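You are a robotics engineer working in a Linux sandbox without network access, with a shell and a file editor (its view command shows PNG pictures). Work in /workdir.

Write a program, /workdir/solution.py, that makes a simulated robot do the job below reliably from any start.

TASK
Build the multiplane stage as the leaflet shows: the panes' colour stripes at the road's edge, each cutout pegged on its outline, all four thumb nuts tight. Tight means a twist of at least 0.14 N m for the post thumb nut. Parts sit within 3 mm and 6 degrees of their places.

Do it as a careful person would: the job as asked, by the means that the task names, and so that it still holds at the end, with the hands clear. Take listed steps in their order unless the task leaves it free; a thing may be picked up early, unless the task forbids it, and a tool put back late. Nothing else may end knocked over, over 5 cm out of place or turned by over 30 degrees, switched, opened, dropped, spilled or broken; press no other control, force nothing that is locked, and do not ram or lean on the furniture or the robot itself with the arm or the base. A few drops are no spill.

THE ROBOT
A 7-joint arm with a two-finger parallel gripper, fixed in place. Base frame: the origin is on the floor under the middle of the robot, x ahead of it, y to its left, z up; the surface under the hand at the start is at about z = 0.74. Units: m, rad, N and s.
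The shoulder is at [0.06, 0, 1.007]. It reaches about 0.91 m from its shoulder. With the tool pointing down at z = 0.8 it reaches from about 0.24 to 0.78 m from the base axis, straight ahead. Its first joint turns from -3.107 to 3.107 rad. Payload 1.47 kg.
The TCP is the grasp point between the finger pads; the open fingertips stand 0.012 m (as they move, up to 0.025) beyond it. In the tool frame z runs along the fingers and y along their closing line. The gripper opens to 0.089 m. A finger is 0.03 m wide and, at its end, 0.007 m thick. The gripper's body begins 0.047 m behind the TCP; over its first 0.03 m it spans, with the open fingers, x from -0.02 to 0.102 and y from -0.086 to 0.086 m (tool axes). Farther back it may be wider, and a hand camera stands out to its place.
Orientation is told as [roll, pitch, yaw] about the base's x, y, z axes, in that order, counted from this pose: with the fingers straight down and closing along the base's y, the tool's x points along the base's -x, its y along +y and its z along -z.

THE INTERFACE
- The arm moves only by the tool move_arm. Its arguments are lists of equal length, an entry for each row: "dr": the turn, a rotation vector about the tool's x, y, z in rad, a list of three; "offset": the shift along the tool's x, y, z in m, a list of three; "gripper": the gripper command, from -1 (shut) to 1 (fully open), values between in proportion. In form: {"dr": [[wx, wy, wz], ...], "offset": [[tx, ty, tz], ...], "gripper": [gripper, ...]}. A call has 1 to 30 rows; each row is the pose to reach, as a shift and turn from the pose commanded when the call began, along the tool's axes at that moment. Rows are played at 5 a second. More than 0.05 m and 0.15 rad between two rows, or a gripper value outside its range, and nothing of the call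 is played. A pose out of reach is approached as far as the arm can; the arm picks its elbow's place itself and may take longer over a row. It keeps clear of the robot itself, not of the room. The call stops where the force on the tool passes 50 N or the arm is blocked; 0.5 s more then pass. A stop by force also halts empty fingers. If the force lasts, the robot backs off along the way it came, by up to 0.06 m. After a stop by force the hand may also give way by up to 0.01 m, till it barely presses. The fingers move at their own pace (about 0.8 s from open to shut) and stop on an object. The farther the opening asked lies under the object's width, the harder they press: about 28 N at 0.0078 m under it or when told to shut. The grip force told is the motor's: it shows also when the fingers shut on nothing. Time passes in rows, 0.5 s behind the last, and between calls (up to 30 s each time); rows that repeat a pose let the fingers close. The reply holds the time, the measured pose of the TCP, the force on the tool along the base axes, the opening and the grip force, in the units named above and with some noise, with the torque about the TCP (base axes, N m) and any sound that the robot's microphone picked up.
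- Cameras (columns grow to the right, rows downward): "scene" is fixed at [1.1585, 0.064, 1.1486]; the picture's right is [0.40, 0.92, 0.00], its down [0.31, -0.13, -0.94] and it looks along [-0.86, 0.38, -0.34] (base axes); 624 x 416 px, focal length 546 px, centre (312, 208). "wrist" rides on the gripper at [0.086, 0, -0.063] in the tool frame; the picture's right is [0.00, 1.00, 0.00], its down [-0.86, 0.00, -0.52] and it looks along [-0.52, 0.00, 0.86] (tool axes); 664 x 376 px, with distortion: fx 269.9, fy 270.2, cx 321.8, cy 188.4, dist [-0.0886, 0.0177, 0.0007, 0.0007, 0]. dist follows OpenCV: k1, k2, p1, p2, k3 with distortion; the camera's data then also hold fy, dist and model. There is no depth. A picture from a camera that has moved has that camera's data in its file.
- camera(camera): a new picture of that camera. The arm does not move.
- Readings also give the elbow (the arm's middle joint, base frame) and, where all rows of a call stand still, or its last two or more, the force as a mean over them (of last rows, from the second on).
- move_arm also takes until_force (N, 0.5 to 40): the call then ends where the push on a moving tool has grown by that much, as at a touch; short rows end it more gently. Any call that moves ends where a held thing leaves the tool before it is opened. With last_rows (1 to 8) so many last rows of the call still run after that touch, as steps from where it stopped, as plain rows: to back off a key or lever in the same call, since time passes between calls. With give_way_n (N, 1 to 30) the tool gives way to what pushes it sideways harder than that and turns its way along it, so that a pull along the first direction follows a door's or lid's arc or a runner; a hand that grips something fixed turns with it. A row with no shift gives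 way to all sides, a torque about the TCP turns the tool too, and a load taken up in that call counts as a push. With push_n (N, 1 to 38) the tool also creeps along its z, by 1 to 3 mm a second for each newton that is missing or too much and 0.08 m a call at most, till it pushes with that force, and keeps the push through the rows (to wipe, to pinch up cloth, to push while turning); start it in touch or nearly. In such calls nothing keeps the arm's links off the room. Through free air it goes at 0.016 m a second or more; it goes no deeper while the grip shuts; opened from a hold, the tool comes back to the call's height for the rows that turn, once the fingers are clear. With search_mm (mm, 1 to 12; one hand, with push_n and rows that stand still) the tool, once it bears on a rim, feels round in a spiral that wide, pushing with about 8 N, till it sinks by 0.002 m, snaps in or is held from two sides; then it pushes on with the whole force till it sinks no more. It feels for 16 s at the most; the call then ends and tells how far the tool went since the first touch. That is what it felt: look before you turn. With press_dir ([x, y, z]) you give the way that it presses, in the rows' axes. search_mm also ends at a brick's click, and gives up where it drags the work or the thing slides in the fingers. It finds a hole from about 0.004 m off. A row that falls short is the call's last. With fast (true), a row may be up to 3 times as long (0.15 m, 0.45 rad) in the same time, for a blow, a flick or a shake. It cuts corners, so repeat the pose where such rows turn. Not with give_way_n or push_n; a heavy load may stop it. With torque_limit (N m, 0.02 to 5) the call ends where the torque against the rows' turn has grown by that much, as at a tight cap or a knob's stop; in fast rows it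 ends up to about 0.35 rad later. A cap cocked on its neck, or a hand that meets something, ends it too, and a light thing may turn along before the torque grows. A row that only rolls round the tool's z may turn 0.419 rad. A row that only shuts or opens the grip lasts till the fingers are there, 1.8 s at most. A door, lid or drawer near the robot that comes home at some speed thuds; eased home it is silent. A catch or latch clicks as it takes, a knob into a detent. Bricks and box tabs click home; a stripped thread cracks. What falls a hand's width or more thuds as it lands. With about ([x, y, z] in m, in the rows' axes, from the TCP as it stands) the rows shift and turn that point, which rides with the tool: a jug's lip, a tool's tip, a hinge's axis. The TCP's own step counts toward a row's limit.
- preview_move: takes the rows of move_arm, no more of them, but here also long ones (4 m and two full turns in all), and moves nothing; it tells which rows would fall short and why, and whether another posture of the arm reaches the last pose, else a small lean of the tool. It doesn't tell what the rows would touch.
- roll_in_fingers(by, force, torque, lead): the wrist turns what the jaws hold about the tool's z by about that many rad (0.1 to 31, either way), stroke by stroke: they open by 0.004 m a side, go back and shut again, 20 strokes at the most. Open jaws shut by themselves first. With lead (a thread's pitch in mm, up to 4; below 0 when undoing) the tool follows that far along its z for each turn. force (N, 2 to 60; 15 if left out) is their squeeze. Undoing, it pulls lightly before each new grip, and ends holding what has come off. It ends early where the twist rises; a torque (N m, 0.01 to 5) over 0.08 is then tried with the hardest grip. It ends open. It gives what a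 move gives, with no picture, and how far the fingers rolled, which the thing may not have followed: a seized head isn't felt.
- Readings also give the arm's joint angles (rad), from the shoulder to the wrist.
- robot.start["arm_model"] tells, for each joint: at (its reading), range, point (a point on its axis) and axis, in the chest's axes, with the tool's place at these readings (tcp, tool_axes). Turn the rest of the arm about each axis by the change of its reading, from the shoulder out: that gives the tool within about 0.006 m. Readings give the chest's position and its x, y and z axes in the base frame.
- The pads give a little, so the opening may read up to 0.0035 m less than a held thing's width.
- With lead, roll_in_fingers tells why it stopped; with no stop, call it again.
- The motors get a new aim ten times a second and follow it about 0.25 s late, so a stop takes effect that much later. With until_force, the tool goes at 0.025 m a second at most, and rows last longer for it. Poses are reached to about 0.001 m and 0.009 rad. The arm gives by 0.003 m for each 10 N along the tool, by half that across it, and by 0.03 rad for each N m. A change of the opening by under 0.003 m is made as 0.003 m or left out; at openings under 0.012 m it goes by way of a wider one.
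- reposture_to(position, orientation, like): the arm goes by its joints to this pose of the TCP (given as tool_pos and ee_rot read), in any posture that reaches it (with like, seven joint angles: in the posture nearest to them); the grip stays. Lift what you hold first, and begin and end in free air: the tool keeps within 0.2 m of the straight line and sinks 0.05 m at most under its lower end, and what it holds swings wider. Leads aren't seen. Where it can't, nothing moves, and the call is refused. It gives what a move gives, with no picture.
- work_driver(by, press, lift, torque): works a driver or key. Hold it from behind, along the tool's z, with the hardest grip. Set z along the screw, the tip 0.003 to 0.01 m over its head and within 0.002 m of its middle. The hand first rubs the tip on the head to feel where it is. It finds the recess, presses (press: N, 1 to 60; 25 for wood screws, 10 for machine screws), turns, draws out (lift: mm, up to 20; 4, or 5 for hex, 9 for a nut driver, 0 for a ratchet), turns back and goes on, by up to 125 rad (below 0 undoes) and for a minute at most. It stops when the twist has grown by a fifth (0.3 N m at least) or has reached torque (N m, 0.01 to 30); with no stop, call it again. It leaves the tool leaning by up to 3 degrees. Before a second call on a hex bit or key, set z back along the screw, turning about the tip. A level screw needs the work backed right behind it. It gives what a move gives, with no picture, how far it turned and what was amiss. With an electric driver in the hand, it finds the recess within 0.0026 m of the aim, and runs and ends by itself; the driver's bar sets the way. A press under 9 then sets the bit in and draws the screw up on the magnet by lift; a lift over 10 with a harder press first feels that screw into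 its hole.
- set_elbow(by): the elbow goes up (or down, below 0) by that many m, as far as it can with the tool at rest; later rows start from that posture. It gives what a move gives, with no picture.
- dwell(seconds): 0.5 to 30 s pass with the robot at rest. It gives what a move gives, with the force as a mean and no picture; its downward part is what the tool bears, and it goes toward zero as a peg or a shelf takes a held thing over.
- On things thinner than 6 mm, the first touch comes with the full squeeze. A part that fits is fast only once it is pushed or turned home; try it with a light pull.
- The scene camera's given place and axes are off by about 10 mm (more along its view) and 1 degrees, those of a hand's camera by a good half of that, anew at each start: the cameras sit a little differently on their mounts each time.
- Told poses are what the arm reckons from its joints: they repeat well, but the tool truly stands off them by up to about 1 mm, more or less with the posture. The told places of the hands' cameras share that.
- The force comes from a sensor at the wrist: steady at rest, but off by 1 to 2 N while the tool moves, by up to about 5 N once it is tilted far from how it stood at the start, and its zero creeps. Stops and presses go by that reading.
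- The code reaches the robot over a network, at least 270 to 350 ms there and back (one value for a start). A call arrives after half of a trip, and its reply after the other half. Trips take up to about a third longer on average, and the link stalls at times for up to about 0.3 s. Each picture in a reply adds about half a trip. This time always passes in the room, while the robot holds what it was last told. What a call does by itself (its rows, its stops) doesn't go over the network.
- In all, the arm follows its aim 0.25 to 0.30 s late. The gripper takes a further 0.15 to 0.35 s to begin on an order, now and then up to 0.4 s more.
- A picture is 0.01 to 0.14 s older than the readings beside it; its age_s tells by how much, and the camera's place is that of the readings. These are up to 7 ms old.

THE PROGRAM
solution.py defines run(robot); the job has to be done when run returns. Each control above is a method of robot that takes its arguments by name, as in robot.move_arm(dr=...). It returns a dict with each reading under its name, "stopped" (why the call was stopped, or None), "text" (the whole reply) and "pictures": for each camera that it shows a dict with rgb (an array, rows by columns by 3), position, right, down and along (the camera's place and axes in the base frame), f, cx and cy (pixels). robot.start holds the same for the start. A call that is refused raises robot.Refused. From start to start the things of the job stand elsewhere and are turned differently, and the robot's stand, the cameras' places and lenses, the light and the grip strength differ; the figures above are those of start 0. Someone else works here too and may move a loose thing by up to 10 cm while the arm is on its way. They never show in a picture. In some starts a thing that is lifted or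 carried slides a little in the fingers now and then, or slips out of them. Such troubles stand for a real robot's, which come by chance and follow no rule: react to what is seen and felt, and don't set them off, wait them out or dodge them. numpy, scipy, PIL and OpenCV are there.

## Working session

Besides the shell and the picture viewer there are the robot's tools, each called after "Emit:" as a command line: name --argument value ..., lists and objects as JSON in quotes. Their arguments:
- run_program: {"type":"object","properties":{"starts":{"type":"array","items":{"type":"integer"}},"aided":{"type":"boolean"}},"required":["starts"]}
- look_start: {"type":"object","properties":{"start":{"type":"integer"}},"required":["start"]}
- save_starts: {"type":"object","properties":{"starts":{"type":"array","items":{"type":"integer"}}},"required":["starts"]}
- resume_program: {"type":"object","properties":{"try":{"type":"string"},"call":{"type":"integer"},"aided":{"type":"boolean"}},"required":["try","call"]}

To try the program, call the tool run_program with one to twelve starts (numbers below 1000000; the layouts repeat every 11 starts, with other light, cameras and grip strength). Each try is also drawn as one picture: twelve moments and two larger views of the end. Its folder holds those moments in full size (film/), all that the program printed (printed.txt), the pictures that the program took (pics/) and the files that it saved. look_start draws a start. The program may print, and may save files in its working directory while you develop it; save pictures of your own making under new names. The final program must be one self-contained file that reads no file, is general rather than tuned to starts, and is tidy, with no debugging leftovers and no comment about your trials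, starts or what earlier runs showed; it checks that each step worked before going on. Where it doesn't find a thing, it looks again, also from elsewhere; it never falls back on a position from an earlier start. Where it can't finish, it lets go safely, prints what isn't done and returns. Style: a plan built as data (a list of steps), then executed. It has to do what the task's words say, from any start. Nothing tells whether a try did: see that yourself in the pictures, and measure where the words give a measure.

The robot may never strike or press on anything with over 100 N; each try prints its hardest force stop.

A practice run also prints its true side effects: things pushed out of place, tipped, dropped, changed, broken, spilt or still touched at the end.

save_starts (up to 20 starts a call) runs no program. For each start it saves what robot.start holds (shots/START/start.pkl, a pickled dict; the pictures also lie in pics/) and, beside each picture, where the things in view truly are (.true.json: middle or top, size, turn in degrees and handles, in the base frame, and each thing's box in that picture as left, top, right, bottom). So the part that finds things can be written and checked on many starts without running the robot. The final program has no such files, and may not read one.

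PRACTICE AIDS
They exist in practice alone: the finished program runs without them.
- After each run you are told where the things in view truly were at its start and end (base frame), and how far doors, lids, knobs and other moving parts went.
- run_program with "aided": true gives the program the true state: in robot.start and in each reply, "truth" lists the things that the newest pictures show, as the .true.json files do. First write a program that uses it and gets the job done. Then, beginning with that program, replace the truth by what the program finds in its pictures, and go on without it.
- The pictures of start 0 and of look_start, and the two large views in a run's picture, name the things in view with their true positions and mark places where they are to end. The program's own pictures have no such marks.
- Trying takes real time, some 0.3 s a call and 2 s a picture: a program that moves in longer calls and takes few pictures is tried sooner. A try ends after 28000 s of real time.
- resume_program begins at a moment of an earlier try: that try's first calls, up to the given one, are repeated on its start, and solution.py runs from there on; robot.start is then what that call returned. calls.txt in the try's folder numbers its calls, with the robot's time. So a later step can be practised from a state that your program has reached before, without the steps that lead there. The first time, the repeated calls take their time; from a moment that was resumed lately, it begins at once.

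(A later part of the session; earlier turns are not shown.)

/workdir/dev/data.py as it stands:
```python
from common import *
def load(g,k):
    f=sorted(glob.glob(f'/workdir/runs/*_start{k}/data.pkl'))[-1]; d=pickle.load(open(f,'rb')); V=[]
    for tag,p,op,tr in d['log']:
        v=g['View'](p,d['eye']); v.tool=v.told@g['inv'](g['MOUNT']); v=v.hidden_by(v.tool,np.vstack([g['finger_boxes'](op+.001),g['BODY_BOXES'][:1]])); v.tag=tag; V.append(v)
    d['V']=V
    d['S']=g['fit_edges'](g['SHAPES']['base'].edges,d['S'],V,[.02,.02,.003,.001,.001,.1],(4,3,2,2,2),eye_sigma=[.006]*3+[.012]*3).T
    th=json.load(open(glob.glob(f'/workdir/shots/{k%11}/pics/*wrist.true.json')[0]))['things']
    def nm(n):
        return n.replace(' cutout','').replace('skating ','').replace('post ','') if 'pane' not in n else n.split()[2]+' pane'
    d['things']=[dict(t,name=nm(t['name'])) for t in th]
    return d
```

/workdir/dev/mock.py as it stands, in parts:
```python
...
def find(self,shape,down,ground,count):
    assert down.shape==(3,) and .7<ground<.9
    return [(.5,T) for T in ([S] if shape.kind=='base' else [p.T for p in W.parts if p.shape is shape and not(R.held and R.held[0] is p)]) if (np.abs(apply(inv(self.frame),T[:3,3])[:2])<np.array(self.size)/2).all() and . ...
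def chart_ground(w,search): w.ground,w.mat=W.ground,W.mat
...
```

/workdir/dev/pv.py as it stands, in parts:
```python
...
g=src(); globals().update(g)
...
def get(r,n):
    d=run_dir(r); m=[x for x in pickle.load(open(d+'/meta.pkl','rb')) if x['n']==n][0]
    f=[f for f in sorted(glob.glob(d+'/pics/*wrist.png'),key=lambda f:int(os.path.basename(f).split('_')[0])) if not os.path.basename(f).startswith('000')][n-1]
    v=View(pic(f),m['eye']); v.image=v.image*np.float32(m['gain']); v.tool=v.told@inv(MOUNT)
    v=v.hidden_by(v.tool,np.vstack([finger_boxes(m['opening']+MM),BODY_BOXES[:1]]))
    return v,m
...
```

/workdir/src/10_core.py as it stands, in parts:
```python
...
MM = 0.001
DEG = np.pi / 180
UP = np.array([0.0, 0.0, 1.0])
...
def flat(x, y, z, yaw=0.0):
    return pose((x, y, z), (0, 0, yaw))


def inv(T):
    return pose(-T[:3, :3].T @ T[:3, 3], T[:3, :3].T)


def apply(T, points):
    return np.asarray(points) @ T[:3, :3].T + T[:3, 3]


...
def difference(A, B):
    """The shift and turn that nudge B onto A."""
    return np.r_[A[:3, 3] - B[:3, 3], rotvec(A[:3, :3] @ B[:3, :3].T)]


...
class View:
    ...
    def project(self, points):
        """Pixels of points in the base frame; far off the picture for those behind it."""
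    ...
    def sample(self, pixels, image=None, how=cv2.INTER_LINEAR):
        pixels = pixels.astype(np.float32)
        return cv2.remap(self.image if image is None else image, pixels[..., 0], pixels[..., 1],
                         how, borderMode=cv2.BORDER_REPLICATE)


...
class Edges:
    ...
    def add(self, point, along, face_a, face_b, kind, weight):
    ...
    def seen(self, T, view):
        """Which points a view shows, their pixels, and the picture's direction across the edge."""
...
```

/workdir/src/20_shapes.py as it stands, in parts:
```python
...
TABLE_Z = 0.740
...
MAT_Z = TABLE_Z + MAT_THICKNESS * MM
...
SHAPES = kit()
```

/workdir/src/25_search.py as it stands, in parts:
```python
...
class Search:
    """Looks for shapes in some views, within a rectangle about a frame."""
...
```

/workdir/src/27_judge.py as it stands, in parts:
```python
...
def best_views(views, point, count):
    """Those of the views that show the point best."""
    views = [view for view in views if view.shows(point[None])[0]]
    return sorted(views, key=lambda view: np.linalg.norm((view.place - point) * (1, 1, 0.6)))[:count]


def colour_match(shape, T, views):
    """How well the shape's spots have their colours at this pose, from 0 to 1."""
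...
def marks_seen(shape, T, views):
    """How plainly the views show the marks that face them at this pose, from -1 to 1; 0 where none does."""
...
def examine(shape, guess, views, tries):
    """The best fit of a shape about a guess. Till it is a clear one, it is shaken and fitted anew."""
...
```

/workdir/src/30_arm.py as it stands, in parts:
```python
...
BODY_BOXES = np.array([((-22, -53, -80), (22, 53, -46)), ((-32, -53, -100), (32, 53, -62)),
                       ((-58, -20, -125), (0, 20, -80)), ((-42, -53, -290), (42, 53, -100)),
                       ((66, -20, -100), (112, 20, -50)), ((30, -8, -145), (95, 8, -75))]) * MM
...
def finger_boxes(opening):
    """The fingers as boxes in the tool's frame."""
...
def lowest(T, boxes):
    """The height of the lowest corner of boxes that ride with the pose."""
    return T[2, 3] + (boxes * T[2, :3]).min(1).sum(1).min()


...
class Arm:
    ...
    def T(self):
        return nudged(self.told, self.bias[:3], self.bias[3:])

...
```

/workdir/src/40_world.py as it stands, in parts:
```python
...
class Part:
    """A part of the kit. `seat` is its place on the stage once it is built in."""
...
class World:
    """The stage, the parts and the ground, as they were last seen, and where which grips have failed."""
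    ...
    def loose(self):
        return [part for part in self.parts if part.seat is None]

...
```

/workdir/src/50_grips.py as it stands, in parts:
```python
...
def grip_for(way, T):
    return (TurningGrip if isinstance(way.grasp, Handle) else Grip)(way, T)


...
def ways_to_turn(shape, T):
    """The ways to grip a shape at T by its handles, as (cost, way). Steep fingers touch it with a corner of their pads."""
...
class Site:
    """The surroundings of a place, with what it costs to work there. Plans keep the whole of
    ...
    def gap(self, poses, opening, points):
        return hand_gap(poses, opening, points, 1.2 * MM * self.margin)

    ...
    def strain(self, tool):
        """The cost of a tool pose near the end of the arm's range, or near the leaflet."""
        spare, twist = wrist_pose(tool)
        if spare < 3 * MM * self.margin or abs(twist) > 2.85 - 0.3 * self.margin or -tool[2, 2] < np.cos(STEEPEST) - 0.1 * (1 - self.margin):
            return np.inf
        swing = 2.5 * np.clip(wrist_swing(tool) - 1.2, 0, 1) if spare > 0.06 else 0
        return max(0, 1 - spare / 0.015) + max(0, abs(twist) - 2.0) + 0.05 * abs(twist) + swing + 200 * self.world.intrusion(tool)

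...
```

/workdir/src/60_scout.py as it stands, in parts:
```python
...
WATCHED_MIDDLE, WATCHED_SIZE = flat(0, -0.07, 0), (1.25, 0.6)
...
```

```bash
cd /workdir/runs; awk '$1>960' 016_start71/log.txt | awk '/TAKE low riser/{f=1} f' | head -22 | cut -c1-420; echo; grep -E "found|INSPECT|calib" 016_start74/log.txt | head -26 | grep riser| cut -c1-200; cd ../dev;  export OMP_NUM_THREADS=1; cat > s_.py <<'E'
from pv import *
t=pickle.load(open('../runs/016_start74/truth.pkl','rb')); m=pickle.load(open('../runs/016_start74/meta.pkl','rb'))
S=m[20]['stage']; seen=set()
for i in range(0,60):
  for x in t[i]:
    if 'riser' in x['name']:
        k=(x['name'],tuple(np.round(apply(inv(S),x['centre'])*1000,-1)))
        if k not in seen: seen.add(k); print(i+2,x['name'],(apply(inv(S),x['centre'])*1000).round(),x['centre'],x['yaw'],x['tilt'])
E
python s_.py; python pv.py full 016_start74:10 016_start74:11 016_start74:12 016_start74:13
```

```text
  54 p13 found tall riser 0.713 <185.2 -149.7 20.3 y0.0 t1.7>
  54 p13 found tall riser 0.493 <178.8 -235.8 28.5 y92.3 t17.9>
  54 p13 found medium riser 0.685 <145.4 -149.9 13.8 y0.0 t0.4>
  54 p13 found medium riser 0.698 <281.2 -183.7 13.5 y20.5 t0.2>
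  54 p13 found low riser 0.607 <225.2 -149.8 7.6 y0.0 t0.9>
  54 p13 found low riser 0.54 <345.1 -149.7 7.7 y0.1 t1.5>
 417 p54 found tall riser 0.38 <80.1 -0.6 36.7 y0.1 t79.3>
2 tall riser [ 185. -150.    5.] [0.32, -0.485, 0.764] -90.0 0
2 tall riser [ 455. -138.   -4.] [0.332, -0.755, 0.755] 77.0 0
2 medium riser [ 145. -150.    2.] [0.32, -0.445, 0.761] -90.0 0
2 medium riser [ 281. -184.    2.] [0.286, -0.581, 0.761] -70.0 0
2 low riser [ 225. -150.   -1.] [0.32, -0.525, 0.758] -90.0 0
2 low riser [ 345. -150.   -1.] [0.32, -0.645, 0.758] -90.0 0
44 tall riser [ 186. -151.  133.] [0.319, -0.486, 0.892] -90.0 0
45 tall riser [ 74.  -1. 114.] [0.469, -0.374, 0.873] -90.0 0
46 tall riser [74. -0. 15.] [0.47, -0.374, 0.774] -90.0 0
```

View /workdir/tmp/a.png

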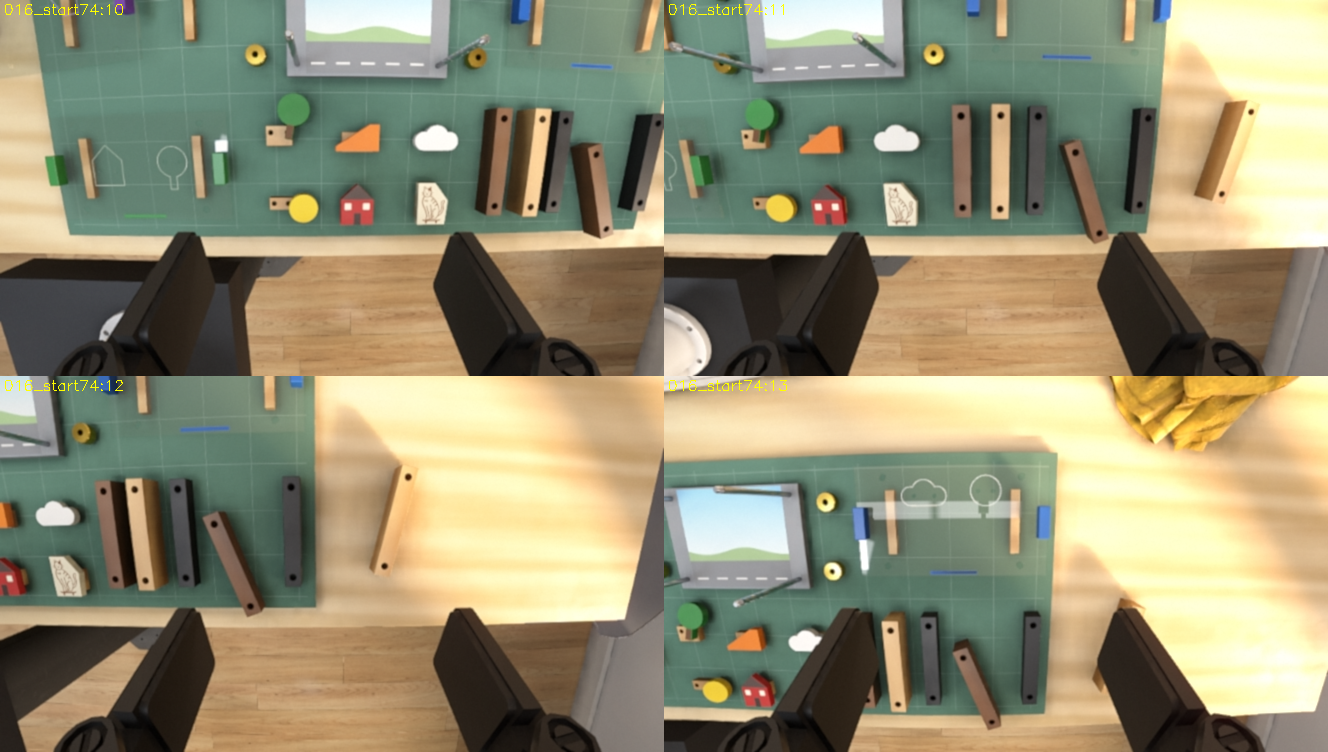

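```bash
cd /workdir; cat src/25_search.py src/27_judge.py; sed -n 158,226p src/10_core.py | grep -n "PALETTE" -A22 | head -70
```

```text
# ---------------------------------------------------------------- searching pictures

PALETTE = {
    "sky": [(185, 218, 238), (215, 235, 248)], "hill": [(179, 201, 154)], "road": [(156, 155, 156)],
    "mat": [(97, 127, 110)], "hole": [(20, 14, 6), (48, 42, 34)],
    "wood": [(223, 186, 139)], "brown": [(144, 107, 84)], "black": [(62, 61, 61), (98, 96, 96)],
    "yellow": [(245, 215, 62), (200, 170, 38), (240, 232, 128)],
    "white": [(241, 241, 236)], "green": [(92, 154, 96), (56, 118, 52)], "red": [(195, 69, 64), (160, 42, 40)],
    "orange": [(237, 145, 71), (205, 112, 36)], "cream": [(236, 226, 204)], "blue": [(62, 108, 178), (100, 135, 180)],
    "purple": [(132, 90, 171)], "brass": [(125, 100, 38), (198, 160, 68), (240, 222, 125), (245, 243, 210)]}
CELL, LEVEL, DIRECTIONS = 3 * MM, 6 * MM, 8


def likeness(rgb, colour):
    """How well pixels match a colour, from 0 to 1; hue counts for more than brightness."""
    logs = np.log(np.maximum(rgb, 0) + 20)
    best = 0
    for sample in np.log(np.array(PALETTE[colour], np.float32) + 20):
        offset = logs - sample
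        brightness = offset.mean(-1)
        hue = ((offset - brightness[..., None]) ** 2).sum(-1) / (0.075 + 0.13 * np.linalg.norm(sample - sample.mean())) ** 2
        best = np.maximum(best, np.exp(-0.5 * (hue + (brightness / 0.27) ** 2)))
    return best


class Chart:
    """A level rectangle about a frame, each place as the most upright view shows it. Its layers
    tell where there is each colour and each direction of edge."""

    def __init__(self, views, frame, size):
        x, y = ((np.arange(round(side / CELL)) + 0.5) * CELL - side / 2 for side in size)
        self.points = apply(frame, np.stack(np.broadcast_arrays(x[None], y[:, None], 0.0), -1))
        picture, upright = np.zeros((3 * len(y), 3 * len(x), 3), np.float32), np.zeros((len(y), len(x)))
        for view in views:
            pixels = view.project(self.points)
            sight = view.place - self.points
            merit = view.shows(self.points, pixels, margin=6) * sight[..., 2] ** 2 / (sight ** 2).sum(-1) ** 1.25
            better = np.kron(merit > upright, np.ones((3, 3), bool))
            picture[better] = view.sample(cv2.resize(pixels, None, fx=3, fy=3))[better]
            upright = np.maximum(upright, merit)
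        picture = cv2.GaussianBlur(picture, (0, 0), 0.6)
        self.colours, self.shown = picture[1::3, 1::3].copy(), upright > 0
        roots = np.sqrt(np.maximum(picture, 0))
        dx, dy = (cv2.Sobel(roots, cv2.CV_32F, *order) / 8 for order in ((1, 0), (0, 1)))
        cosine, sine, power = (dx * dx - dy * dy).mean(2), 2 * (dx * dy).mean(2), (dx * dx + dy * dy).mean(2)
        self.layers = {}
        for k in range(DIRECTIONS):
            angle = 2 * np.pi * k / DIRECTIONS
            across = np.maximum(-(cosine * np.cos(angle) + sine * np.sin(angle)) / (power + 1e-9), 0)
            response = (across ** 2 * power / (power + 0.22 ** 2)).astype(np.float32)
            self.layers[k] = (255 * self.shown * cv2.dilate(response, np.ones((4, 4)))[1::3, 1::3]).astype(np.uint16)

    def layer(self, key):
        if key not in self.layers:
            self.layers[key] = (255 * self.shown * likeness(self.colours, key)).astype(np.uint16)
        return self.layers[key]


class Search:
    """Looks for shapes in some views, within a rectangle about a frame."""

    def __init__(self, views, frame, size):
        self.views, self.frame, self.size, self.charts = views, frame, size, {}

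    def chart(self, z):
        level = round(z / LEVEL)
        if level not in self.charts:
            self.charts[level] = Chart(self.views, flat(*self.frame[:2, 3], level * LEVEL, yaw_of(self.frame)), self.size)
        return self.charts[level]

    def mean(self, points, keys, z, yaw, border):
        """For each place of a template, the mean of the layers under its points."""
        rows, columns = np.array(self.chart(z + points[0, 2]).shown.shape) - 2 * border
        total = np.zeros((rows, columns), np.uint16)
        cells = np.rint(apply(flat(0, 0, 0, yaw), points)[:, :2] / CELL).astype(int) + border
        for (i, j), height, key in zip(cells.tolist(), points[:, 2].tolist(), keys):
            total += self.chart(z + height).layer(key)[j:j + rows, i:i + columns]
        return total * np.float32(1 / (255 * len(points)))

    def find(self, shape, down, ground, count):
        """The likeliest places of a shape that lies on this ground with this of its directions down, as (score, pose)."""
        lying, edges = shape.lying(down), shape.edges
        along, upward = edges.along @ lying[:3, :3].T, (edges.faces @ -down).max(1)
        upper = np.flatnonzero(np.where(edges.kind == CONTOUR, np.abs(upward) < 0.2, upward > 0.5) & (np.abs(along[:, 2]) < 0.7))
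        upper = upper[::int(np.ceil(len(upper) / 70))]
        points, along = apply(lying, edges.point[upper]), along[upper]
        spots, colours = shape.upper_spots(lying)
        radius = np.linalg.norm(np.vstack([points, spots])[:, :2], axis=1).max()
        border = int(radius / CELL) + 2
        folds = shape.folds if abs(down[2]) > 0.99 else 1
        span = 2 * np.pi / folds if folds else 0
        best, best_yaw = 0, 0
        for yaw in np.linspace(0, span, int(span * radius / (1.3 * CELL)) + 1, endpoint=False):
            directions = np.rint((np.arctan2(along[:, 1], along[:, 0]) + yaw) * DIRECTIONS / np.pi).astype(int) % DIRECTIONS
            score = self.mean(points, directions.tolist(), ground, yaw, border) * self.mean(spots, colours.tolist(), ground, yaw, border)
            best_yaw, best = np.where(score > best, yaw, best_yaw), np.maximum(score, best)
        peaks = np.argwhere((best == ndimage.maximum_filter(best, 7)) & (best > 0.04))
        peaks = sorted(map(tuple, peaks), key=lambda peak: -best[peak])[:count]
        places = self.chart(ground + points[0, 2]).points[border:, border:]
        return [(best[peak], flat(*places[peak][:2], ground, best_yaw[peak] + yaw_of(self.frame)) @ lying) for peak in peaks]


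# ---------------------------------------------------------------- judging what is seen

CLEAR, DOUBTFUL, FAINT = 0.55, 0.36, 0.2
FALLEN = 0.75


def best_views(views, point, count):
    """Those of the views that show the point best."""
    views = [view for view in views if view.shows(point[None])[0]]
    return sorted(views, key=lambda view: np.linalg.norm((view.place - point) * (1, 1, 0.6)))[:count]


def colour_match(shape, T, views):
    """How well the shape's spots have their colours at this pose, from 0 to 1."""
    (points, colours), matches = shape.upper_spots(T), []
    for view in views if len(points) else []:
        pixels = view.project(points)
        rgb, shown = view.sample(pixels[None])[0], view.shows(points, pixels)
        matches += [likeness(rgb[shown & (colours == colour)], colour) for colour in set(colours)]
    matches = np.concatenate(matches) if matches else []
    return np.mean(matches) if len(matches) > 3 else 0.0


def marks_seen(shape, T, views):
    """How plainly the views show the marks that face them at this pose, from -1 to 1; 0 where none does."""
    play, evidence = MM * np.array([(0, 0, 0), (1, 0, 0), (-1, 0, 0), (0, 1, 0), (0, -1, 0)]), []
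    for view, mark in itertools.product(views, shape.marks):
        middles = apply(T, mark.point + play)
        if unit(view.place - middles[0]) @ T[:3, :3] @ mark.normal > mark.cone and view.shows(middles[:1])[0]:
            beside = circle(0, 0, 6 * MM, count=8) @ view.pose[:3, :2].T if mark.beside is None else mark.beside @ T[:3, :3].T
            logs = np.log(view.sample(view.project(middles[:, None] + np.vstack([np.zeros(3), beside]))) + 20)
            contrast = np.linalg.norm(logs[:, 1:] - logs[:, :1], axis=2).min(1).max()
            evidence.append(contrast ** 2 / (contrast ** 2 + 0.14 ** 2))
    return 2 * np.mean(evidence) - 1 if evidence else 0.0


def sighting(shape, guess, views, sigma=(6 * MM,) * 3 + (0.25,) * 3, reaches=(7, 5, 4, 3, 2, 2)):
    """Fits a shape that lies near the guess; the fit's `merit` takes in its colours too."""
    fit = fit_edges(shape.edges, guess, views, sigma, reaches)
    in_view = min(1.0, fit.count / (0.2 * shape.edges.weight.sum()))
    fit.merit = fit.score * np.sqrt(colour_match(shape, fit.T, views)) * in_view
    return fit


def examine(shape, guess, views, tries):
    """The best fit of a shape about a guess. Till it is a clear one, it is shaken and fitted anew."""
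    views, chance = best_views(views, guess[:3, 3], 3), np.random.default_rng(len(views))
    fits, turn = [sighting(shape, guess, views)], min(0.25, 6 * MM / shape.radius)
    for k in range(tries):
        fits = sorted(fits, key=lambda fit: -fit.merit)[:3]
        if fits[0].merit > CLEAR + 0.12 or fits[0].merit > CLEAR and k > tries / 4:
            break
        shaken = nudged(fits[k % len(fits)].T, chance.normal(0, 4 * MM, 3), chance.normal(0, turn, 3))
        fits.append(sighting(shape, shaken, views))
    return max(fits, key=lambda fit: fit.merit)


def overlaps(shape, T, parts):
    """Whether a shape at this pose would take up the room of any of the parts."""
    spots = shape.upper_spots(T)[0]
    return any(np.mean(cKDTree(apply(part.T, part.shape.spots)).query(spots)[0] < 6 * MM) > 0.4 for part in parts
               if len(spots) and np.linalg.norm(part.T[:3, 3] - T[:3, 3]) < shape.radius + part.shape.radius)


def likely_places(search, shape, downs, grounds, count):
    places = [place for down in downs for ground in grounds for place in search.find(shape, down, ground, count)]
    return [T for _, T in sorted(places, key=lambda place: -place[0])]


def candidates(search, shape, downs, grounds, is_free):
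    """Yields fits of a shape at free poses: the clear ones as they come, then the others, the best first."""
    places, unclear = likely_places(search, shape, downs, grounds, 10), []
    for count, tries in ((50, 4), (12, 30)):
        for T in itertools.islice(filter(is_free, places), count):
            fit = examine(shape, T, search.views, tries)
            if fit.merit > CLEAR and is_free(fit.T):
                yield fit
            else:
                unclear.append(fit)
        places = [fit.T for fit in sorted(unclear, key=lambda fit: -fit.merit)]
    for fit in sorted(unclear, key=lambda fit: -fit.merit):
        if fit.merit > FAINT and is_free(fit.T):
            yield fit


def scrutinise(search, shape, guess, grounds, is_free):
    """The best fit, in any posture, of a shape that close views show about a guess."""
    def best(fits, count):
        fits = sorted((fit for fit in fits if is_free(fit.T)), key=lambda fit: -fit.merit * (1 + 0.25 * marks_seen(shape, fit.T, views)))
        return [fit for k, fit in enumerate(fits) if k == 0 or np.abs(difference(fit.T, fits[k - 1].T) / (2 * MM, 2 * MM, 2 * MM, 0.1, 0.1, 0.1)).max() > 1][:count]

    views = search.views
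    places = [guess] + list(itertools.islice(filter(is_free, likely_places(search, shape, shape.downs, grounds, 2)), 30))
    fits = best([sighting(shape, T, views) for T in places], 5)
    fits = best([examine(shape, fit.T, views, 20) for fit in fits], 2)
    fits = best(fits + [sighting(shape, fit.T @ twin, views) for fit in fits for twin in shape.twins], 1)
    return fits[0] if fits else None


def resting(shape, T):
    """A fitted pose without a tilt that is only noise. A riser is the same either way up, and
    round parts get the axis that they are tipped about as their x."""
    if shape.kind == "riser" and T[2, 2] < 0:
        T = T @ turned_over(shape.height / MM)
    if tilt_of(T) < (0.2 if shape.kind == "nut" else 0.04):
        return flat(*T[:3, 3], yaw_of(T))
    if (shape.hides_pegs or shape.kind == "nut") and 0.2 < tilt_of(T) < np.pi - 0.2:
        axis = np.cross(UP, T[:3, 2]) @ T[:3, :3]
        return T @ flat(0, 0, 0, wrap(2 * np.arctan2(axis[1], axis[0])) / 2)
    return T
```

```bash
cd /workdir/runs; awk '$1>940' 016_start71/log.txt | grep -v " lower \| stage \|refit first" | head -34 | cut -c1-400; grep -n "^PALETTE" -A34 ../src/*.py | cut -d- -f3- | cut -c1-170; grep -n "def riser_shape" -A22 ../src/20_shapes.py
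```

```text
 942 p121 hold 0.599 [-0.1 -0.1 0.1 -0.3 2.7 -5.4] slid 0.602 [-0.1 -0.2 1.1 -0.2 -14.2 -9.5]
 942 p121 INSERT low riser(74,0) 1.01
 946 p122 hold 0.584 [-0.0 -0.0 0.0 -0.2 0.2 -0.7] slid 0.584 [-0.0 -0.0 0.0 -2.3 0.3 -0.8]
 948 p122 settled 0.616
 951 p122 entered -7.52
 955 p122 home [-0.5 0.1 -1.1 1.2 -0.9 1.4]
 960 p123 seated? low riser 0.637 0.756 [-0.4 0.9 -0.1 0.3 -0.0 1.0]
 960 p123 STEP low riser(-74,0) 12
 960 p123 TAKE low riser <453.3 -125.3 -1.2 y29.4 t0.0> g0,0/0 f1 l40 d16 sk45 ro-10
 994 p124 refit low riser 0.733 0.808 0.809 [-0.7 -0.2 -0.1 0.2 -2.2 -2.7] tilt 0.125
 997 p125 refit low riser 0.654 0.77 0.748 [0.0 0.0 0.1 2.1 0.1 1.4] tilt 0.118
1004 p125 off aim [0.8 1.7 5.8 8.0 -6.5 1.2]  [-0.241, 0.69, 2.716] | ft_force: [0.4, 0.2, 7.3] | mean force: [-0.3, 0.31, 5.0] | ft_torque: [-0.02, -0.03, -0.12] | opening: 0.0192 | grasp_force: 27.9 | joint angles: [0.778, 1.37, -0.553, 0.763, 0.028, 0.518, 1.122] | elbow: [0.2901, 0.1881, 1.0221] | joints allow a turn about the tool's z of: [2.094, -4.538]
1004 p125 gripped 0.0192 0.018 [1.6 0.7 -0.4 -0.8 1.8 2.0]
1005 p125 off aim [-1.5 -0.5 -5.4 -2.5 7.7 0.6] 6 | tool_pos: [0.7915, 0.3944, 0.7804] | ee_rot: [-0.234, 0.684, 2.721] | ft_force: [-1.0, 0.3, 3.6] | ft_torque: [-0.02, 0.0, -0.06] | opening: 0.0189 | grasp_force: 27.7 | joint angles: [0.78, 1.363, -0.548, 0.77, 0.028, 0.524, 1.115] | elbow: [0.29, 0.1889, 1.0239] | joints allow a turn about the tool's z of: [2.0
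1007 p126 hold 0.202 [-0.3 1.6 -0.2 133.4 -3.6 112.4] slid 0.656 [1.2 2.5 1.0 -25.3 -96.0 26.4]
1007 p126 PUT DOWN <231.6 0.5 7.9 y180.0 t0.0>
1016 p126 straightened [-0.005, 1.025, 0.963, 1.339, -0.016, 0.738, -1.012] [0.23, 0.812, 0.56, 1.3, 0.482, 0.836, -1.237] None
1018 p127 hold 0.651 [-0.1 -0.0 -0.1 2.1 -0.3 -1.9] slid 0.683 [-2.3 -0.2 0.5 -1.9 85.8 3.8]
1025 p127 put down at 9.37
1025 p127 PUT DOWN <452.6 -125.4 -1.2 y29.3 t0.0>
1055 p127 straightened [1.058, 1.4, -1.347, 0.675, 0.501, 1.342, 1.59] [0.77, 1.103, -0.178, 0.646, -0.665, 1.417, 1.894] None
1057 p127 off aim [-72.7 -63.3 13.1 2.7 2.9 -0.8] ue: [0.14, 0.04, 0.02] | opening: 0.0183 | grasp_force: 27.8 | joint angles: [0.738, 1.454, -0.201, 0.326, -0.621, 1.4, 1.93] | elbow: [0.287, 0.1921, 0.9902] | out of reach, approached as far as the arm can: row 9 (row 9: the arm is stretched; short by 0.03 m and 0.0 rad) | joints allow a turn about the tool's
1059 p127 PUT DOWN <452.6 -125.4 -1.2 y29.3 t0.0>
1081 p127 off aim [-72.2 -62.0 11.9 3.5 0.9 3.4] [0.09, 0.04, 0.01] | opening: 0.0183 | grasp_force: 28.5 | joint angles: [0.754, 1.428, -0.265, 0.382, -0.562, 1.368, 1.936] | elbow: [0.2861, 0.1939, 0.9981] | out of reach, approached as far as the arm can: row 8 (row 8: the arm is stretched; short by 0.03 m and 0.0 rad) | joints allow a turn about the tool's
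1083 p127 PUT DOWN <452.6 -125.4 -1.2 y29.3 t0.0>
1107 p127 off aim [-72.4 -63.2 11.7 2.7 2.9 1.2]  [0.08, 0.04, 0.01] | opening: 0.0183 | grasp_force: 28.3 | joint angles: [0.756, 1.445, -0.293, 0.354, -0.532, 1.377, 1.923] | elbow: [0.2868, 0.1918, 0.994] | out of reach, approached as far as the arm can: row 8 (row 8: the arm is stretched; short by 0.03 m and 0.0 rad) | joints allow a turn about the tool's
1108 p127 TROUBLE there's no place to set the low riser down
1108 p127 PUT DOWN <452.6 -125.4 -1.2 y29.3 t0.0>
1132 p127 off aim [-72.0 -63.3 12.6 -4.4 -3.7 -0.2]  [0.14, 0.03, 0.05] | opening: 0.0183 | grasp_force: 27.6 | joint angles: [0.768, 1.417, -0.309, 0.41, -0.527, 1.354, 1.937] | elbow: [0.2851, 0.195, 1.0031] | out of reach, approached as far as the arm can: row 8 (row 8: the arm is stretched; short by 0.031 m and 0.0 rad) | joints allow a turn about the tool's
1134 p127 PUT DOWN <452.6 -125.4 -1.2 y29.3 t0.0>
1159 p127 off aim [-72.7 -62.4 12.7 1.3 0.8 0.7] ue: [0.13, 0.06, 0.03] | opening: 0.018 | grasp_force: 27.9 | joint angles: [0.763, 1.438, -0.326, 0.368, -0.501, 1.37, 1.922] | elbow: [0.286, 0.1929, 0.997] | out of reach, approached as far as the arm can: row 8 (row 8: the arm is stretched; short by 0.03 m and 0.0 rad) | joints allow a turn about the tool's
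1160 p127 PUT DOWN <452.6 -125.4 -1.2 y29.3 t0.0>
1184 p127 off aim [-71.8 -63.8 12.0 1.3 0.8 0.7]  [0.12, 0.04, 0.03] | opening: 0.018 | grasp_force: 27.9 | joint angles: [0.777, 1.401, -0.347, 0.443, -0.483, 1.335, 1.932] | elbow: [0.2839, 0.1961, 1.008] | out of reach, approached as far as the arm can: row 8 (row 8: the arm is stretched; short by 0.031 m and 0.0 rad) | joints allow a turn about the tool's
1186 p127 PUT DOWN <452.6 -125.4 -1.2 y29.3 t0.0>
../src/25_search.py:5:PALETTE = {
    "sky": [(185, 218, 238), (215, 235, 248)], "hill": [(179, 201, 154)], "road": [(156, 155, 156)],
    "mat": [(97, 127, 110)], "hole": [(20, 14, 6), (48, 42, 34)],
    "wood": [(223, 186, 139)], "brown": [(144, 107, 84)], "black": [(62, 61, 61), (98, 96, 96)],
    "yellow": [(245, 215, 62), (200, 170, 38), (240, 232, 128)],
    "white": [(241, 241, 236)], "green": [(92, 154, 96), (56, 118, 52)], "red": [(195, 69, 64), (160, 42, 40)],
    "orange": [(237, 145, 71), (205, 112, 36)], "cream": [(236, 226, 204)], "blue": [(62, 108, 178), (100, 135, 180)],
    "purple": [(132, 90, 171)], "brass": [(125, 100, 38), (198, 160, 68), (240, 222, 125), (245, 243, 210)]}
CELL, LEVEL, DIRECTIONS = 3 * MM, 6 * MM, 8


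def likeness(rgb, colour):
    """How well pixels match a colour, from 0 to 1; hue counts for more than brightness."""
    logs = np.log(np.maximum(rgb, 0) + 20)
    best = 0
    for sample in np.log(np.array(PALETTE[colour], np.float32) + 20):
        offset = logs - sample
        brightness = offset.mean(-1)
        hue = ((offset - brightness[..., None]) ** 2).sum(-1) / (0.075 + 0.13 * np.linalg.norm(sample - sample.mean())) ** 2
        best = np.maximum(best, np.exp(-0.5 * (hue + (brightness / 0.27) ** 2)))
    return best


class Chart:
    """A level rectangle about a frame, each place as the most upright view shows it. Its layers
    tell where there is each colour and each direction of edge."""

    def __init__(self, views, frame, size):
        x, y = ((np.arange(round(side / CELL)) + 0.5) * CELL - side / 2 for side in size)
        self.points = apply(frame, np.stack(np.broadcast_arrays(x[None], y[:, None], 0.0), -1))
        picture, upright = np.zeros((3 * len(y), 3 * len(x), 3), np.float32), np.zeros((len(y), len(x)))
        for view in views:
            pixels = view.project(self.points)
            sight = view.place - self.points
            merit = view.shows(self.points, pixels, margin=6) * sight[..., 2] ** 2 / (sight ** 2).sum(-1) ** 1.25
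139:def riser_shape(name, colour, height):
140-    bar, holes = rectangle(0, 0, 18, 118), [(0, -POST_Y), (0, POST_Y)]
141-    edges, signs = Edges().prism(bar, -height, 0, spacing=3), np.c_[np.sign(bar), np.zeros(4)]
142-    edges.uprights(bar, np.arange(-height + 1.5, 0, 3), signs * (1, 0, 0), signs * (0, 1, 0), STEP, 0.5)
143-    spots = patch(colour, rectangle(0, 0, 16, 84), 0, 14) + coat(colour, bar, -height, 0, 6)
144-    for hole in holes:
145-        edges.marking(circle(*hole, 3.8), 0, DARK_INSIDE, spacing=1.2)
146-        edges.marking(circle(*hole, 3.8)[::-1], -height, DARK_INSIDE, spacing=1.2, face=-UP)
147-        spots += patch("hole", circle(*hole, 3), 0, 2)
148-    grasps = [Grasp(0, y, 0, 0, 18, 13, abs(y) / 15) for y in (0, -12, 12, -24, 24, -36, 36, -48, 48)]
149-    shape = Shape(name, "riser", height, edges, shell(bar, -height, 0), spots, grasps, folds=2)
150-    shape.downs = [-UP] + slanted([90], [0, 90]) + slanted([25], [0, 90]) + slanted([65], [0])
151-    shape.marks = [Mark(point, face, 0.45) for z, face in ((-0.5, UP), (0.5 - height, -UP)) for point in at_height(holes, z)]
152-    middle = flat(0, 0, -height / 2 * MM)
153-    shape.twins = [middle @ pose(turn=(0, turn * DEG, 0)) @ inv(middle) for turn in (90, -90)]
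154-    shape.handles = [Handle(np.array([0, y, -height / 2]) * MM, axis, width * MM, 0.0) for y in (0, -20, 20, -36, 36, -48, 48)
155-                     for axis, width in ((np.array([1.0, 0, 0]), 18), (UP, height))]
156-    shape.rests = priced(0, [UP, -UP]) + priced(5, slanted([90], [90, 270]))
157-    return shape
158-
159-
160-def cutout_shape(name, colour, outline, pegs, grasps, sides, face=None, prints=(), folds=1):
161-    """`sides` are the directions of the sides on which it can stand, `face` is the part of its outline that has its colour."""
```

```bash
cd /workdir/dev;  export OMP_NUM_THREADS=1; cat t_sur.py; cat > s_.py <<'E'
from pv import *
vs=[get('016_start74',n) for n in range(7,14)]; m=get('016_start74',20)[1]; S=m['stage']
views=[]
for v,mm in vs:
    v.image=v.image/mm['gain']*m['gain']; v.eye=m['eye']; views.append(v)
sh=SHAPES['tall riser']; T=flat(.332,-.755,.770,77*DEG)
f=examine(sh,T,views,4); print(f.merit,f.score,colour_match(sh,f.T,best_views(views,T[:3,3],3)),marks_seen(sh,f.T,views),difference(f.T,T)*1000,m['gain'])
for v in best_views(views,T[:3,3],3): print(v.sample(v.project(apply(T,[(0,0,0),(0,.03,0),(0,.048,0),(.03,0,-.03)]))[None]).round())
s=Search(views,S@WATCHED_MIDDLE,WATCHED_SIZE)
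for gz in (MAT_Z+MM,TABLE_Z+MM):
    for sc,P in s.find(sh,-UP,gz,14): print(gz,round(sc,3),(inv(S)@P)[:3,3].round(3))
E
python s_.py
```

```text
from data import *
import time
g=src('10','20','22','25','27','30'); globals().update(g)
Pt=namedtuple('Pt','shape T')
def centre(sh,T): return apply(T,(0,0,0.005 if sh.kind=='pane' else -sh.height/2))
for k in map(int,sys.argv[1:]):
    d=load(g,k); t=time.time(); V=[v for v in d['V'] if v.tag=='survey']
    frame=d['S']@flat(.04,-.07,0); se=Search(V,frame,(1.15,.6))
    ch=se.chart(.75); P=apply(inv(d['S']),ch.points); m=(abs(P[...,0])<.33)&(P[...,1]<.07)&(P[...,1]>-.2)&ch.shown
    mat=np.median(ch.colours[m],0); 
    for v in d['V']: v.image*=np.float32(334/mat.sum())
    se=Search(V,frame,(1.15,.6)); res={}; line=[]; taken=[]
    for name,sh in sorted(SHAPES.items(),key=lambda i:-i[1].radius):
        if name=='base': continue
        n={'riser':2,'nut':4}.get(sh.kind,1)
        gr=[MAT_Z+.008] if sh.kind=='pane' else [MAT_Z+MM,TABLE_Z+MM]
        tr=[t_ for t_ in d['things'] if t_['name']==name]; fs=[]
        for f in candidates(se,sh,sh.face_up,gr,lambda T: not overlaps(sh,T,taken)):
            taken.append(Pt(sh,f.T)); t_=min(tr,key=lambda t_:np.linalg.norm(centre(sh,f.T)-t_['centre'])); e=np.linalg.norm(centre(sh,f.T)-t_['centre'])
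            fs.append((f.merit,f.score,0,e,f.T,tilt_of(f.T)/DEG-t_['tilt'],wrap((yaw_of(f.T)-t_['yaw']*DEG)*sh.folds)/DEG/max(sh.folds,1)))
            if len(fs)==n: break
        res[name]=[resting(sh,f[4]) for f in fs]
        line.append(name[:2]+':'+','.join('%d'%(f[0]*100)+('' if sh.kind=='nut' or (f[3]<.0035 and abs(f[5])<4.5 and (abs(f[6])<4 or name=='sun')) else '!(%d,%d,%d)'%(f[3]*1000,f[5],f[6])) for i,f in enumerate(fs))+'?'*(n-len(fs)))
    print(k,round(time.time()-t),' '.join(line),flush=True)
    pickle.dump((res,mat),open(f'/workdir/tmp/sur{k}.pkl','wb'))
0.47827477589731027 0.6682001195131745 0.51232064 0.99333036 [ 0.1403  0.3012 -0.4585 14.0604  1.1869  3.1247] 0.9883805513381958
[[[246. 193. 128.]
  [229. 177. 122.]
  [ 42.  22.   5.]
  [178. 149. 113.]]]
[[[252. 227. 154.]
  [252. 211. 149.]
  [ 64.  36.  11.]
  [209. 173. 126.]]]
0.75 0.748 [ 0.187 -0.149  0.021]
0.75 0.325 [ 0.253 -0.239  0.021]
0.75 0.325 [ 0.232 -0.239  0.021]
0.75 0.319 [ 0.202 -0.239  0.021]
0.75 0.318 [ 0.013 -0.239  0.021]
0.75 0.313 [ 0.187 -0.239  0.021]
0.75 0.312 [ 0.043 -0.239  0.021]
0.75 0.311 [ 0.055 -0.239  0.021]
0.75 0.31 [-0.002 -0.239  0.021]
0.75 0.308 [ 0.028 -0.239  0.021]
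0.75 0.307 [ 0.118 -0.239  0.021]
0.75 0.304 [ 0.076 -0.239  0.021]
0.75 0.289 [ 0.355 -0.239  0.021]
0.75 0.279 [-0.029  0.151  0.021]
0.741 0.738 [ 0.187 -0.149  0.012]
0.741 0.294 [ 0.475 -0.248  0.012]
0.741 0.28 [ 0.247 -0.242  0.012]
0.741 0.271 [-0.035  0.154  0.012]
0.741 0.271 [ 0.454 -0.137  0.012]
0.741 0.264 [ 0.145 -0.149  0.012]
0.741 0.263 [ 0.115 -0.242  0.012]
0.741 0.262 [-0.011  0.157  0.012]
0.741 0.261 [ 0.208 -0.248  0.012]
0.741 0.261 [ 0.013 -0.248  0.012]
0.741 0.257 [ 0.169 -0.242  0.012]
0.741 0.256 [ 0.268 -0.248  0.012]
0.741 0.256 [ 0.181 -0.242  0.012]
0.741 0.255 [ 0.055 -0.245  0.012]
```

```bash
cd /workdir/dev;  export OMP_NUM_THREADS=1; cat t_ng.py | head -40; sed -n 78,138p ../src/20_shapes.py; sed -n 222,232p ../src/20_shapes.py
```

```text
from common import *
import time
g=src(); exec(open('devlog.py').read(),g); globals().update(g); desc=g['_fmt']
for s,name,x in [(57,'ramp',70),(61,'house',-36),(61,'thumb nut',-211),(62,'house',-41),(65,'ramp',62),(65,'thumb nut',-60),(58,'ramp',22)]:
    parts,S,ground,mat,new=pickle.load(open(f'/workdir/tmp/drop{s}.pkl','rb'))
    w=World(S); w.parts=[Part(SHAPES[n],T,seat) for n,T,seat in parts]; w.ground=ground; w.mat=cKDTree(mat)
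    p=min([p for p in w.parts if p.shape.name==name],key=lambda p:abs(apply(inv(S),p.T[:3,3])[0]*1000-x))
    near=cKDTree(p.points); o=['built %d'%len(w.built)]+['%s %.0f'%(q.shape.name,near.query(q.points)[0].min()*1000) for q in w.besides(p) if near.query(q.points)[0].min()<.03]
    t=time.time()
    def f():
        c,gr=choose_grip(w,p); o.append('| %.1f %s'%(c,gr and desc(gr)))
    f(); w.parts=w.built+[p]; f(); w.ground[:,2]=np.minimum(w.ground[:,2],MAT_Z); f()
    print(s,name,desc(inv(S)@p.T),*o,'%ds'%(time.time()-t),flush=True)
    """Fingers closing along `angle` on a width, about a point, with the tips `depth` under the top."""

    def __init__(self, x, y, z, angle, width, depth, cost=0.0):
        self.point, self.angle = np.array([x, y, z]) * MM, angle * DEG
        self.width, self.depth, self.cost = width * MM, depth * MM, cost

    def handle(self, z):
        return Handle(self.point + z * MM * UP, np.array([np.cos(self.angle), np.sin(self.angle), 0]), self.width, self.cost / 3)


class Shape:
    """A kind of part: its edges, its body, its coloured spots, and its grasps from above. `folds`
    tells at how many yaws it looks the same, and `boxes` hold what can't be seen through.

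    For a part that has fallen: it may lie with any of `downs` pointing down, of which `face_up`
    leave its face on top. Its `marks` tell a pose from its look-alike `twins`. Held by one of its
    `handles`, it can be turned and let go with one of the `rests` down, each at a cost."""

    def __init__(self, name, kind, height, edges, body, spots, grasps, folds=1):
        self.name, self.kind, self.height = name, kind, height * MM
        self.edges, self.body, self.grasps, self.folds = edges, body, grasps, folds
        self.spot_colours, self.spots, self.spot_normals = map(np.array, zip(*spots))
        self.radius = np.linalg.norm(body[:, :2], axis=1).max()
        self.hides_pegs = kind == "cutout" and folds > 1
        self.bounds = self.boxes = np.array([[body.min(0), body.max(0)]])
        self.hull = body[ConvexHull(body).vertices]
        self.face_up = self.downs = [-UP]
        self.marks, self.twins, self.handles, self.rests = [], [], [], []

    def middle(self, T):
        return apply(T, self.bounds[0].mean(0))

    def upper_spots(self, T):
        """The places and colours of the spots that look up at this pose."""
        upper = self.spot_normals @ T[2, :3] > 0.5
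        return apply(T, self.spots[upper]), self.spot_colours[upper]

    def lying(self, down):
        """The pose in which the shape rests on the plane z = 0 with this of its directions down."""
        T = pose(turn=unit(np.cross(down, -UP) + (0, 1e-9, 0)) * np.arccos(np.clip(-down[2], -1, 1)))
        return raised(T, -apply(T, self.hull)[:, 2].min())


def base_shape():
    x = np.linspace(-63, 63, 43)
    edges = Edges().marking(np.c_[x, -13.85 + 4.1 * np.sin((x + 15.1) * 2 * np.pi / 101.4)], 0, closed=False)
    edges.marking([(-63, -25.4), (63, -25.4)], 0, closed=False, spacing=3)
    edges.marking([(65.1, -23), (65.1, 58.2), (-65.1, 58.2), (-65.1, -23)], 0, closed=False, spacing=3)
    for middle in np.arange(-2, 3) * 26.1 - 0.55:
        edges.marking([(middle - 6, -47.3), (middle + 6, -47.3)], 0, BRIGHT_LINE, closed=False)
        for side in (-1, 1):
            end = middle + side * 7.3
            edges.marking([(end, -47.3 - side * 0.3), (end, -47.3 + side * 0.3)], 0, BRIGHT_INSIDE, closed=False)
    plate = rectangle(0, 0, 169.6, 119.6)
    edges.marking(plate, 0, spacing=4, weight=0.4)
    posts = [shell(circle(sx * POST_X, sy * POST_Y, 3, count=8), 0, POST_HEIGHT, 3) for sx in (-1, 1) for sy in (-1, 1)]
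    spots = (patch("sky", rectangle(0, 28, 124, 54), 0, 16) + patch("hill", rectangle(0, -21, 124, 6), 0, 6)
             + patch("road", rectangle(0, -36, 124, 14), 0, 6) + patch("mat", rectangle(0, -74, 170, 12), 0, 6))
    return Shape("base", "base", PLATE_THICKNESS, edges, np.vstack(posts + [shell(plate, -PLATE_THICKNESS, 0)]), spots, [])


                   for out in outward]
    shape.twins = [turned_over(10), turned_over(NUT_HEIGHT)]
    shape.handles = [grasp.handle(-5) for grasp in grasps]
    shape.rests = priced(0, [-UP]) + sum((priced(cost, slanted([tilt], range(0, 360, 15)))
                                          for cost, tilt in ((1, 12), (2.5, 24), (6, 90), (6.2, 98), (6.8, 106))), [])
    return shape


def kit():
    disc, crown = circle(0, 0, 16), circle(0, 7, 17)
    tree = np.vstack([circle(0, 7, 17, -76.4, 256.4), [(-4, -24), (4, -24)]])
```

```bash
cd /workdir/dev;  export OMP_NUM_THREADS=1; cat >> pv.py <<'E'
E
cat > wa.py <<'E'
"""world_at(run,n,first): the world at picture n, ground from the 7 survey pictures that end at `last`"""
from pv import *
exec(open('devlog.py').read(),g); desc=g['_fmt']; g['log']=lambda *a:print('   ',*map(desc,a))
def survey_views(run,last,count=7):
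    m=get(run,last+1)[1]; views=[]
    for n in range(last-count+1,last+1):
        v,mm=get(run,n); v.image=v.image/np.float32(mm['gain'])*np.float32(m['gain']); v.eye=m['eye']; views.append(v)
    return views
def world_at(run,n,last):
    m=get(run,n)[1]; w=World(m['stage']); w.parts=[Part(SHAPES[a],T,s) for a,T,s in m['parts']]
    w.chart_ground(Search(survey_views(run,last),w.stage@WATCHED_MIDDLE,WATCHED_SIZE)); return w
E
cat > s_.py <<'E'
from wa import *
w=world_at('016_start76',234,224); p=w.loose[0]; print(desc(inv(w.stage)@p.T),desc(w.stage))
ways=ways_to_turn(p.shape,p.T); print(len(ways)); site=Site(w,p,p.T); out=[]
for c,way in ways:
    gr=grip_for(way,p.T); st=site.strain(gr.tool)
    out.append((c,way.lean/DEG,way.depth*1000,st,site.gap([gr.tool],gr.opening,site.everything)*1000))
out=np.array(out)
for l in np.unique(out[:,1]):
    o=out[out[:,1]==l]; ok=np.isfinite(o[:,3]); print(round(l),len(o),ok.sum(),o[ok,4].max(initial=-1).round(1),(o[ok,4]>1.5).sum(),o[:,0].min().round(1))
G=apply(inv(w.stage),w.ground); B=G[G[:,2]>-.006]; B=B[np.linalg.norm(B[:,:2]-(.0725,-.0764),axis=1)<.05]; print(B.min(0),B.max(0))
E
python s_.py
```

```text
<72.5 -76.4 -10.4 y31.1 t177.1> <354.4 522.7 758.8 y-0.6 t0.0>
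5516
-37 424 296 0.0 0 9.9
-28 500 436 0.0 0 9.4
-15 764 636 0.0 0 9.6
0 1008 834 0.0 0 21.3
15 636 498 0.0 0 22.5
30 390 302 0.3 0 12.2
40 412 322 0.5 0 9.6
50 410 282 0.5 0 9.4
58 480 320 0.7 0 9.4
65 492 306 0.5 0 9.5
[ 0.0605 -0.1255 -0.0018] [ 0.0905 -0.1225 -0.0018]
```

```bash
cd /workdir/dev;  export OMP_NUM_THREADS=1; cat > s_.py <<'E'
from wa import *
w=world_at('016_start76',234,224); p=w.loose[0]
ways=ways_to_turn(p.shape,p.T); site=Site(w,p,p.T); seen=set()
for c,way in sorted(ways,key=lambda x:x[0]):
    gr=grip_for(way,p.T); L=inv(w.stage)@gr.tool
    if abs(L[0,1])>.99 and L[1,2]>0.1 and way.gap<.01 and (way.lean,way.flip) not in seen:
        seen.add((way.lean,way.flip)); P=site.everything; fb=finger_boxes(gr.opening); P=P[P[:,2]>lowest(gr.tool,fb)-1.2*MM]
        loc=apply(inv(gr.tool),P)[:,None]; bx=np.vstack([fb,BODY_BOXES]); o=np.linalg.norm(np.maximum(np.maximum(bx[:,0]-loc,loc-bx[:,1]),0),axis=2); i,j=np.unravel_index(o.argmin(),o.shape)
        print(round(c,1),desc(gr),'strain %.1f'%site.strain(gr.tool),'low %.1f'%((lowest(gr.tool,fb)-MAT_Z)*1000),o.min().round(4),(apply(inv(w.stage),P[i])*1000).round(),j)
E
python s_.py
```

```text
9.7 g0,0/1000 f0 l-28 d3 gap7 sh-6 vin strain 0.7 low -8.9 0.0 [ 45. -99. -10.] 2
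9.9 g0,0/1000 f1 l65 d5 gap7 sh-6 vin strain 2.4 low -6.7 0.0 [  60. -207.   -2.] 18
10.0 g0,0/1000 f0 l-15 d5 gap7 sh-6 vin strain 0.5 low -6.6 0.0 [ 51. -96. -10.] 1
10.2 g0,0/1000 f1 l58 d5 gap7 sh-6 vin strain 2.4 low -6.7 0.0 [ 45. -87. -10.] 10
10.2 g0,0/1000 f1 l40 d3 gap7 vin strain 1.8 low -8.3 0.0 [ 45. -93. -10.] 10
10.4 g0,0/1000 f0 l-37 d3 gap7 vin strain 1.6 low -7.8 0.0 [  63. -219.   -2.] 20
10.8 g0,0/1000 f1 l50 d3 gap7 sh-6 vin strain 2.2 low -5.3 0.0 [ 51. -87. -10.] 9
23.1 g0,0/1000 f1 l15 d3 gap7 sh-6 vin strain 0.0 low -1.6 0.0 [ 54. -84. -10.] 8
24.1 g0,0/1000 f1 l30 d3 gap7 sh-12 vin strain 0.6 low -0.2 0.0001 [ 54. -78. -10.] 8
```

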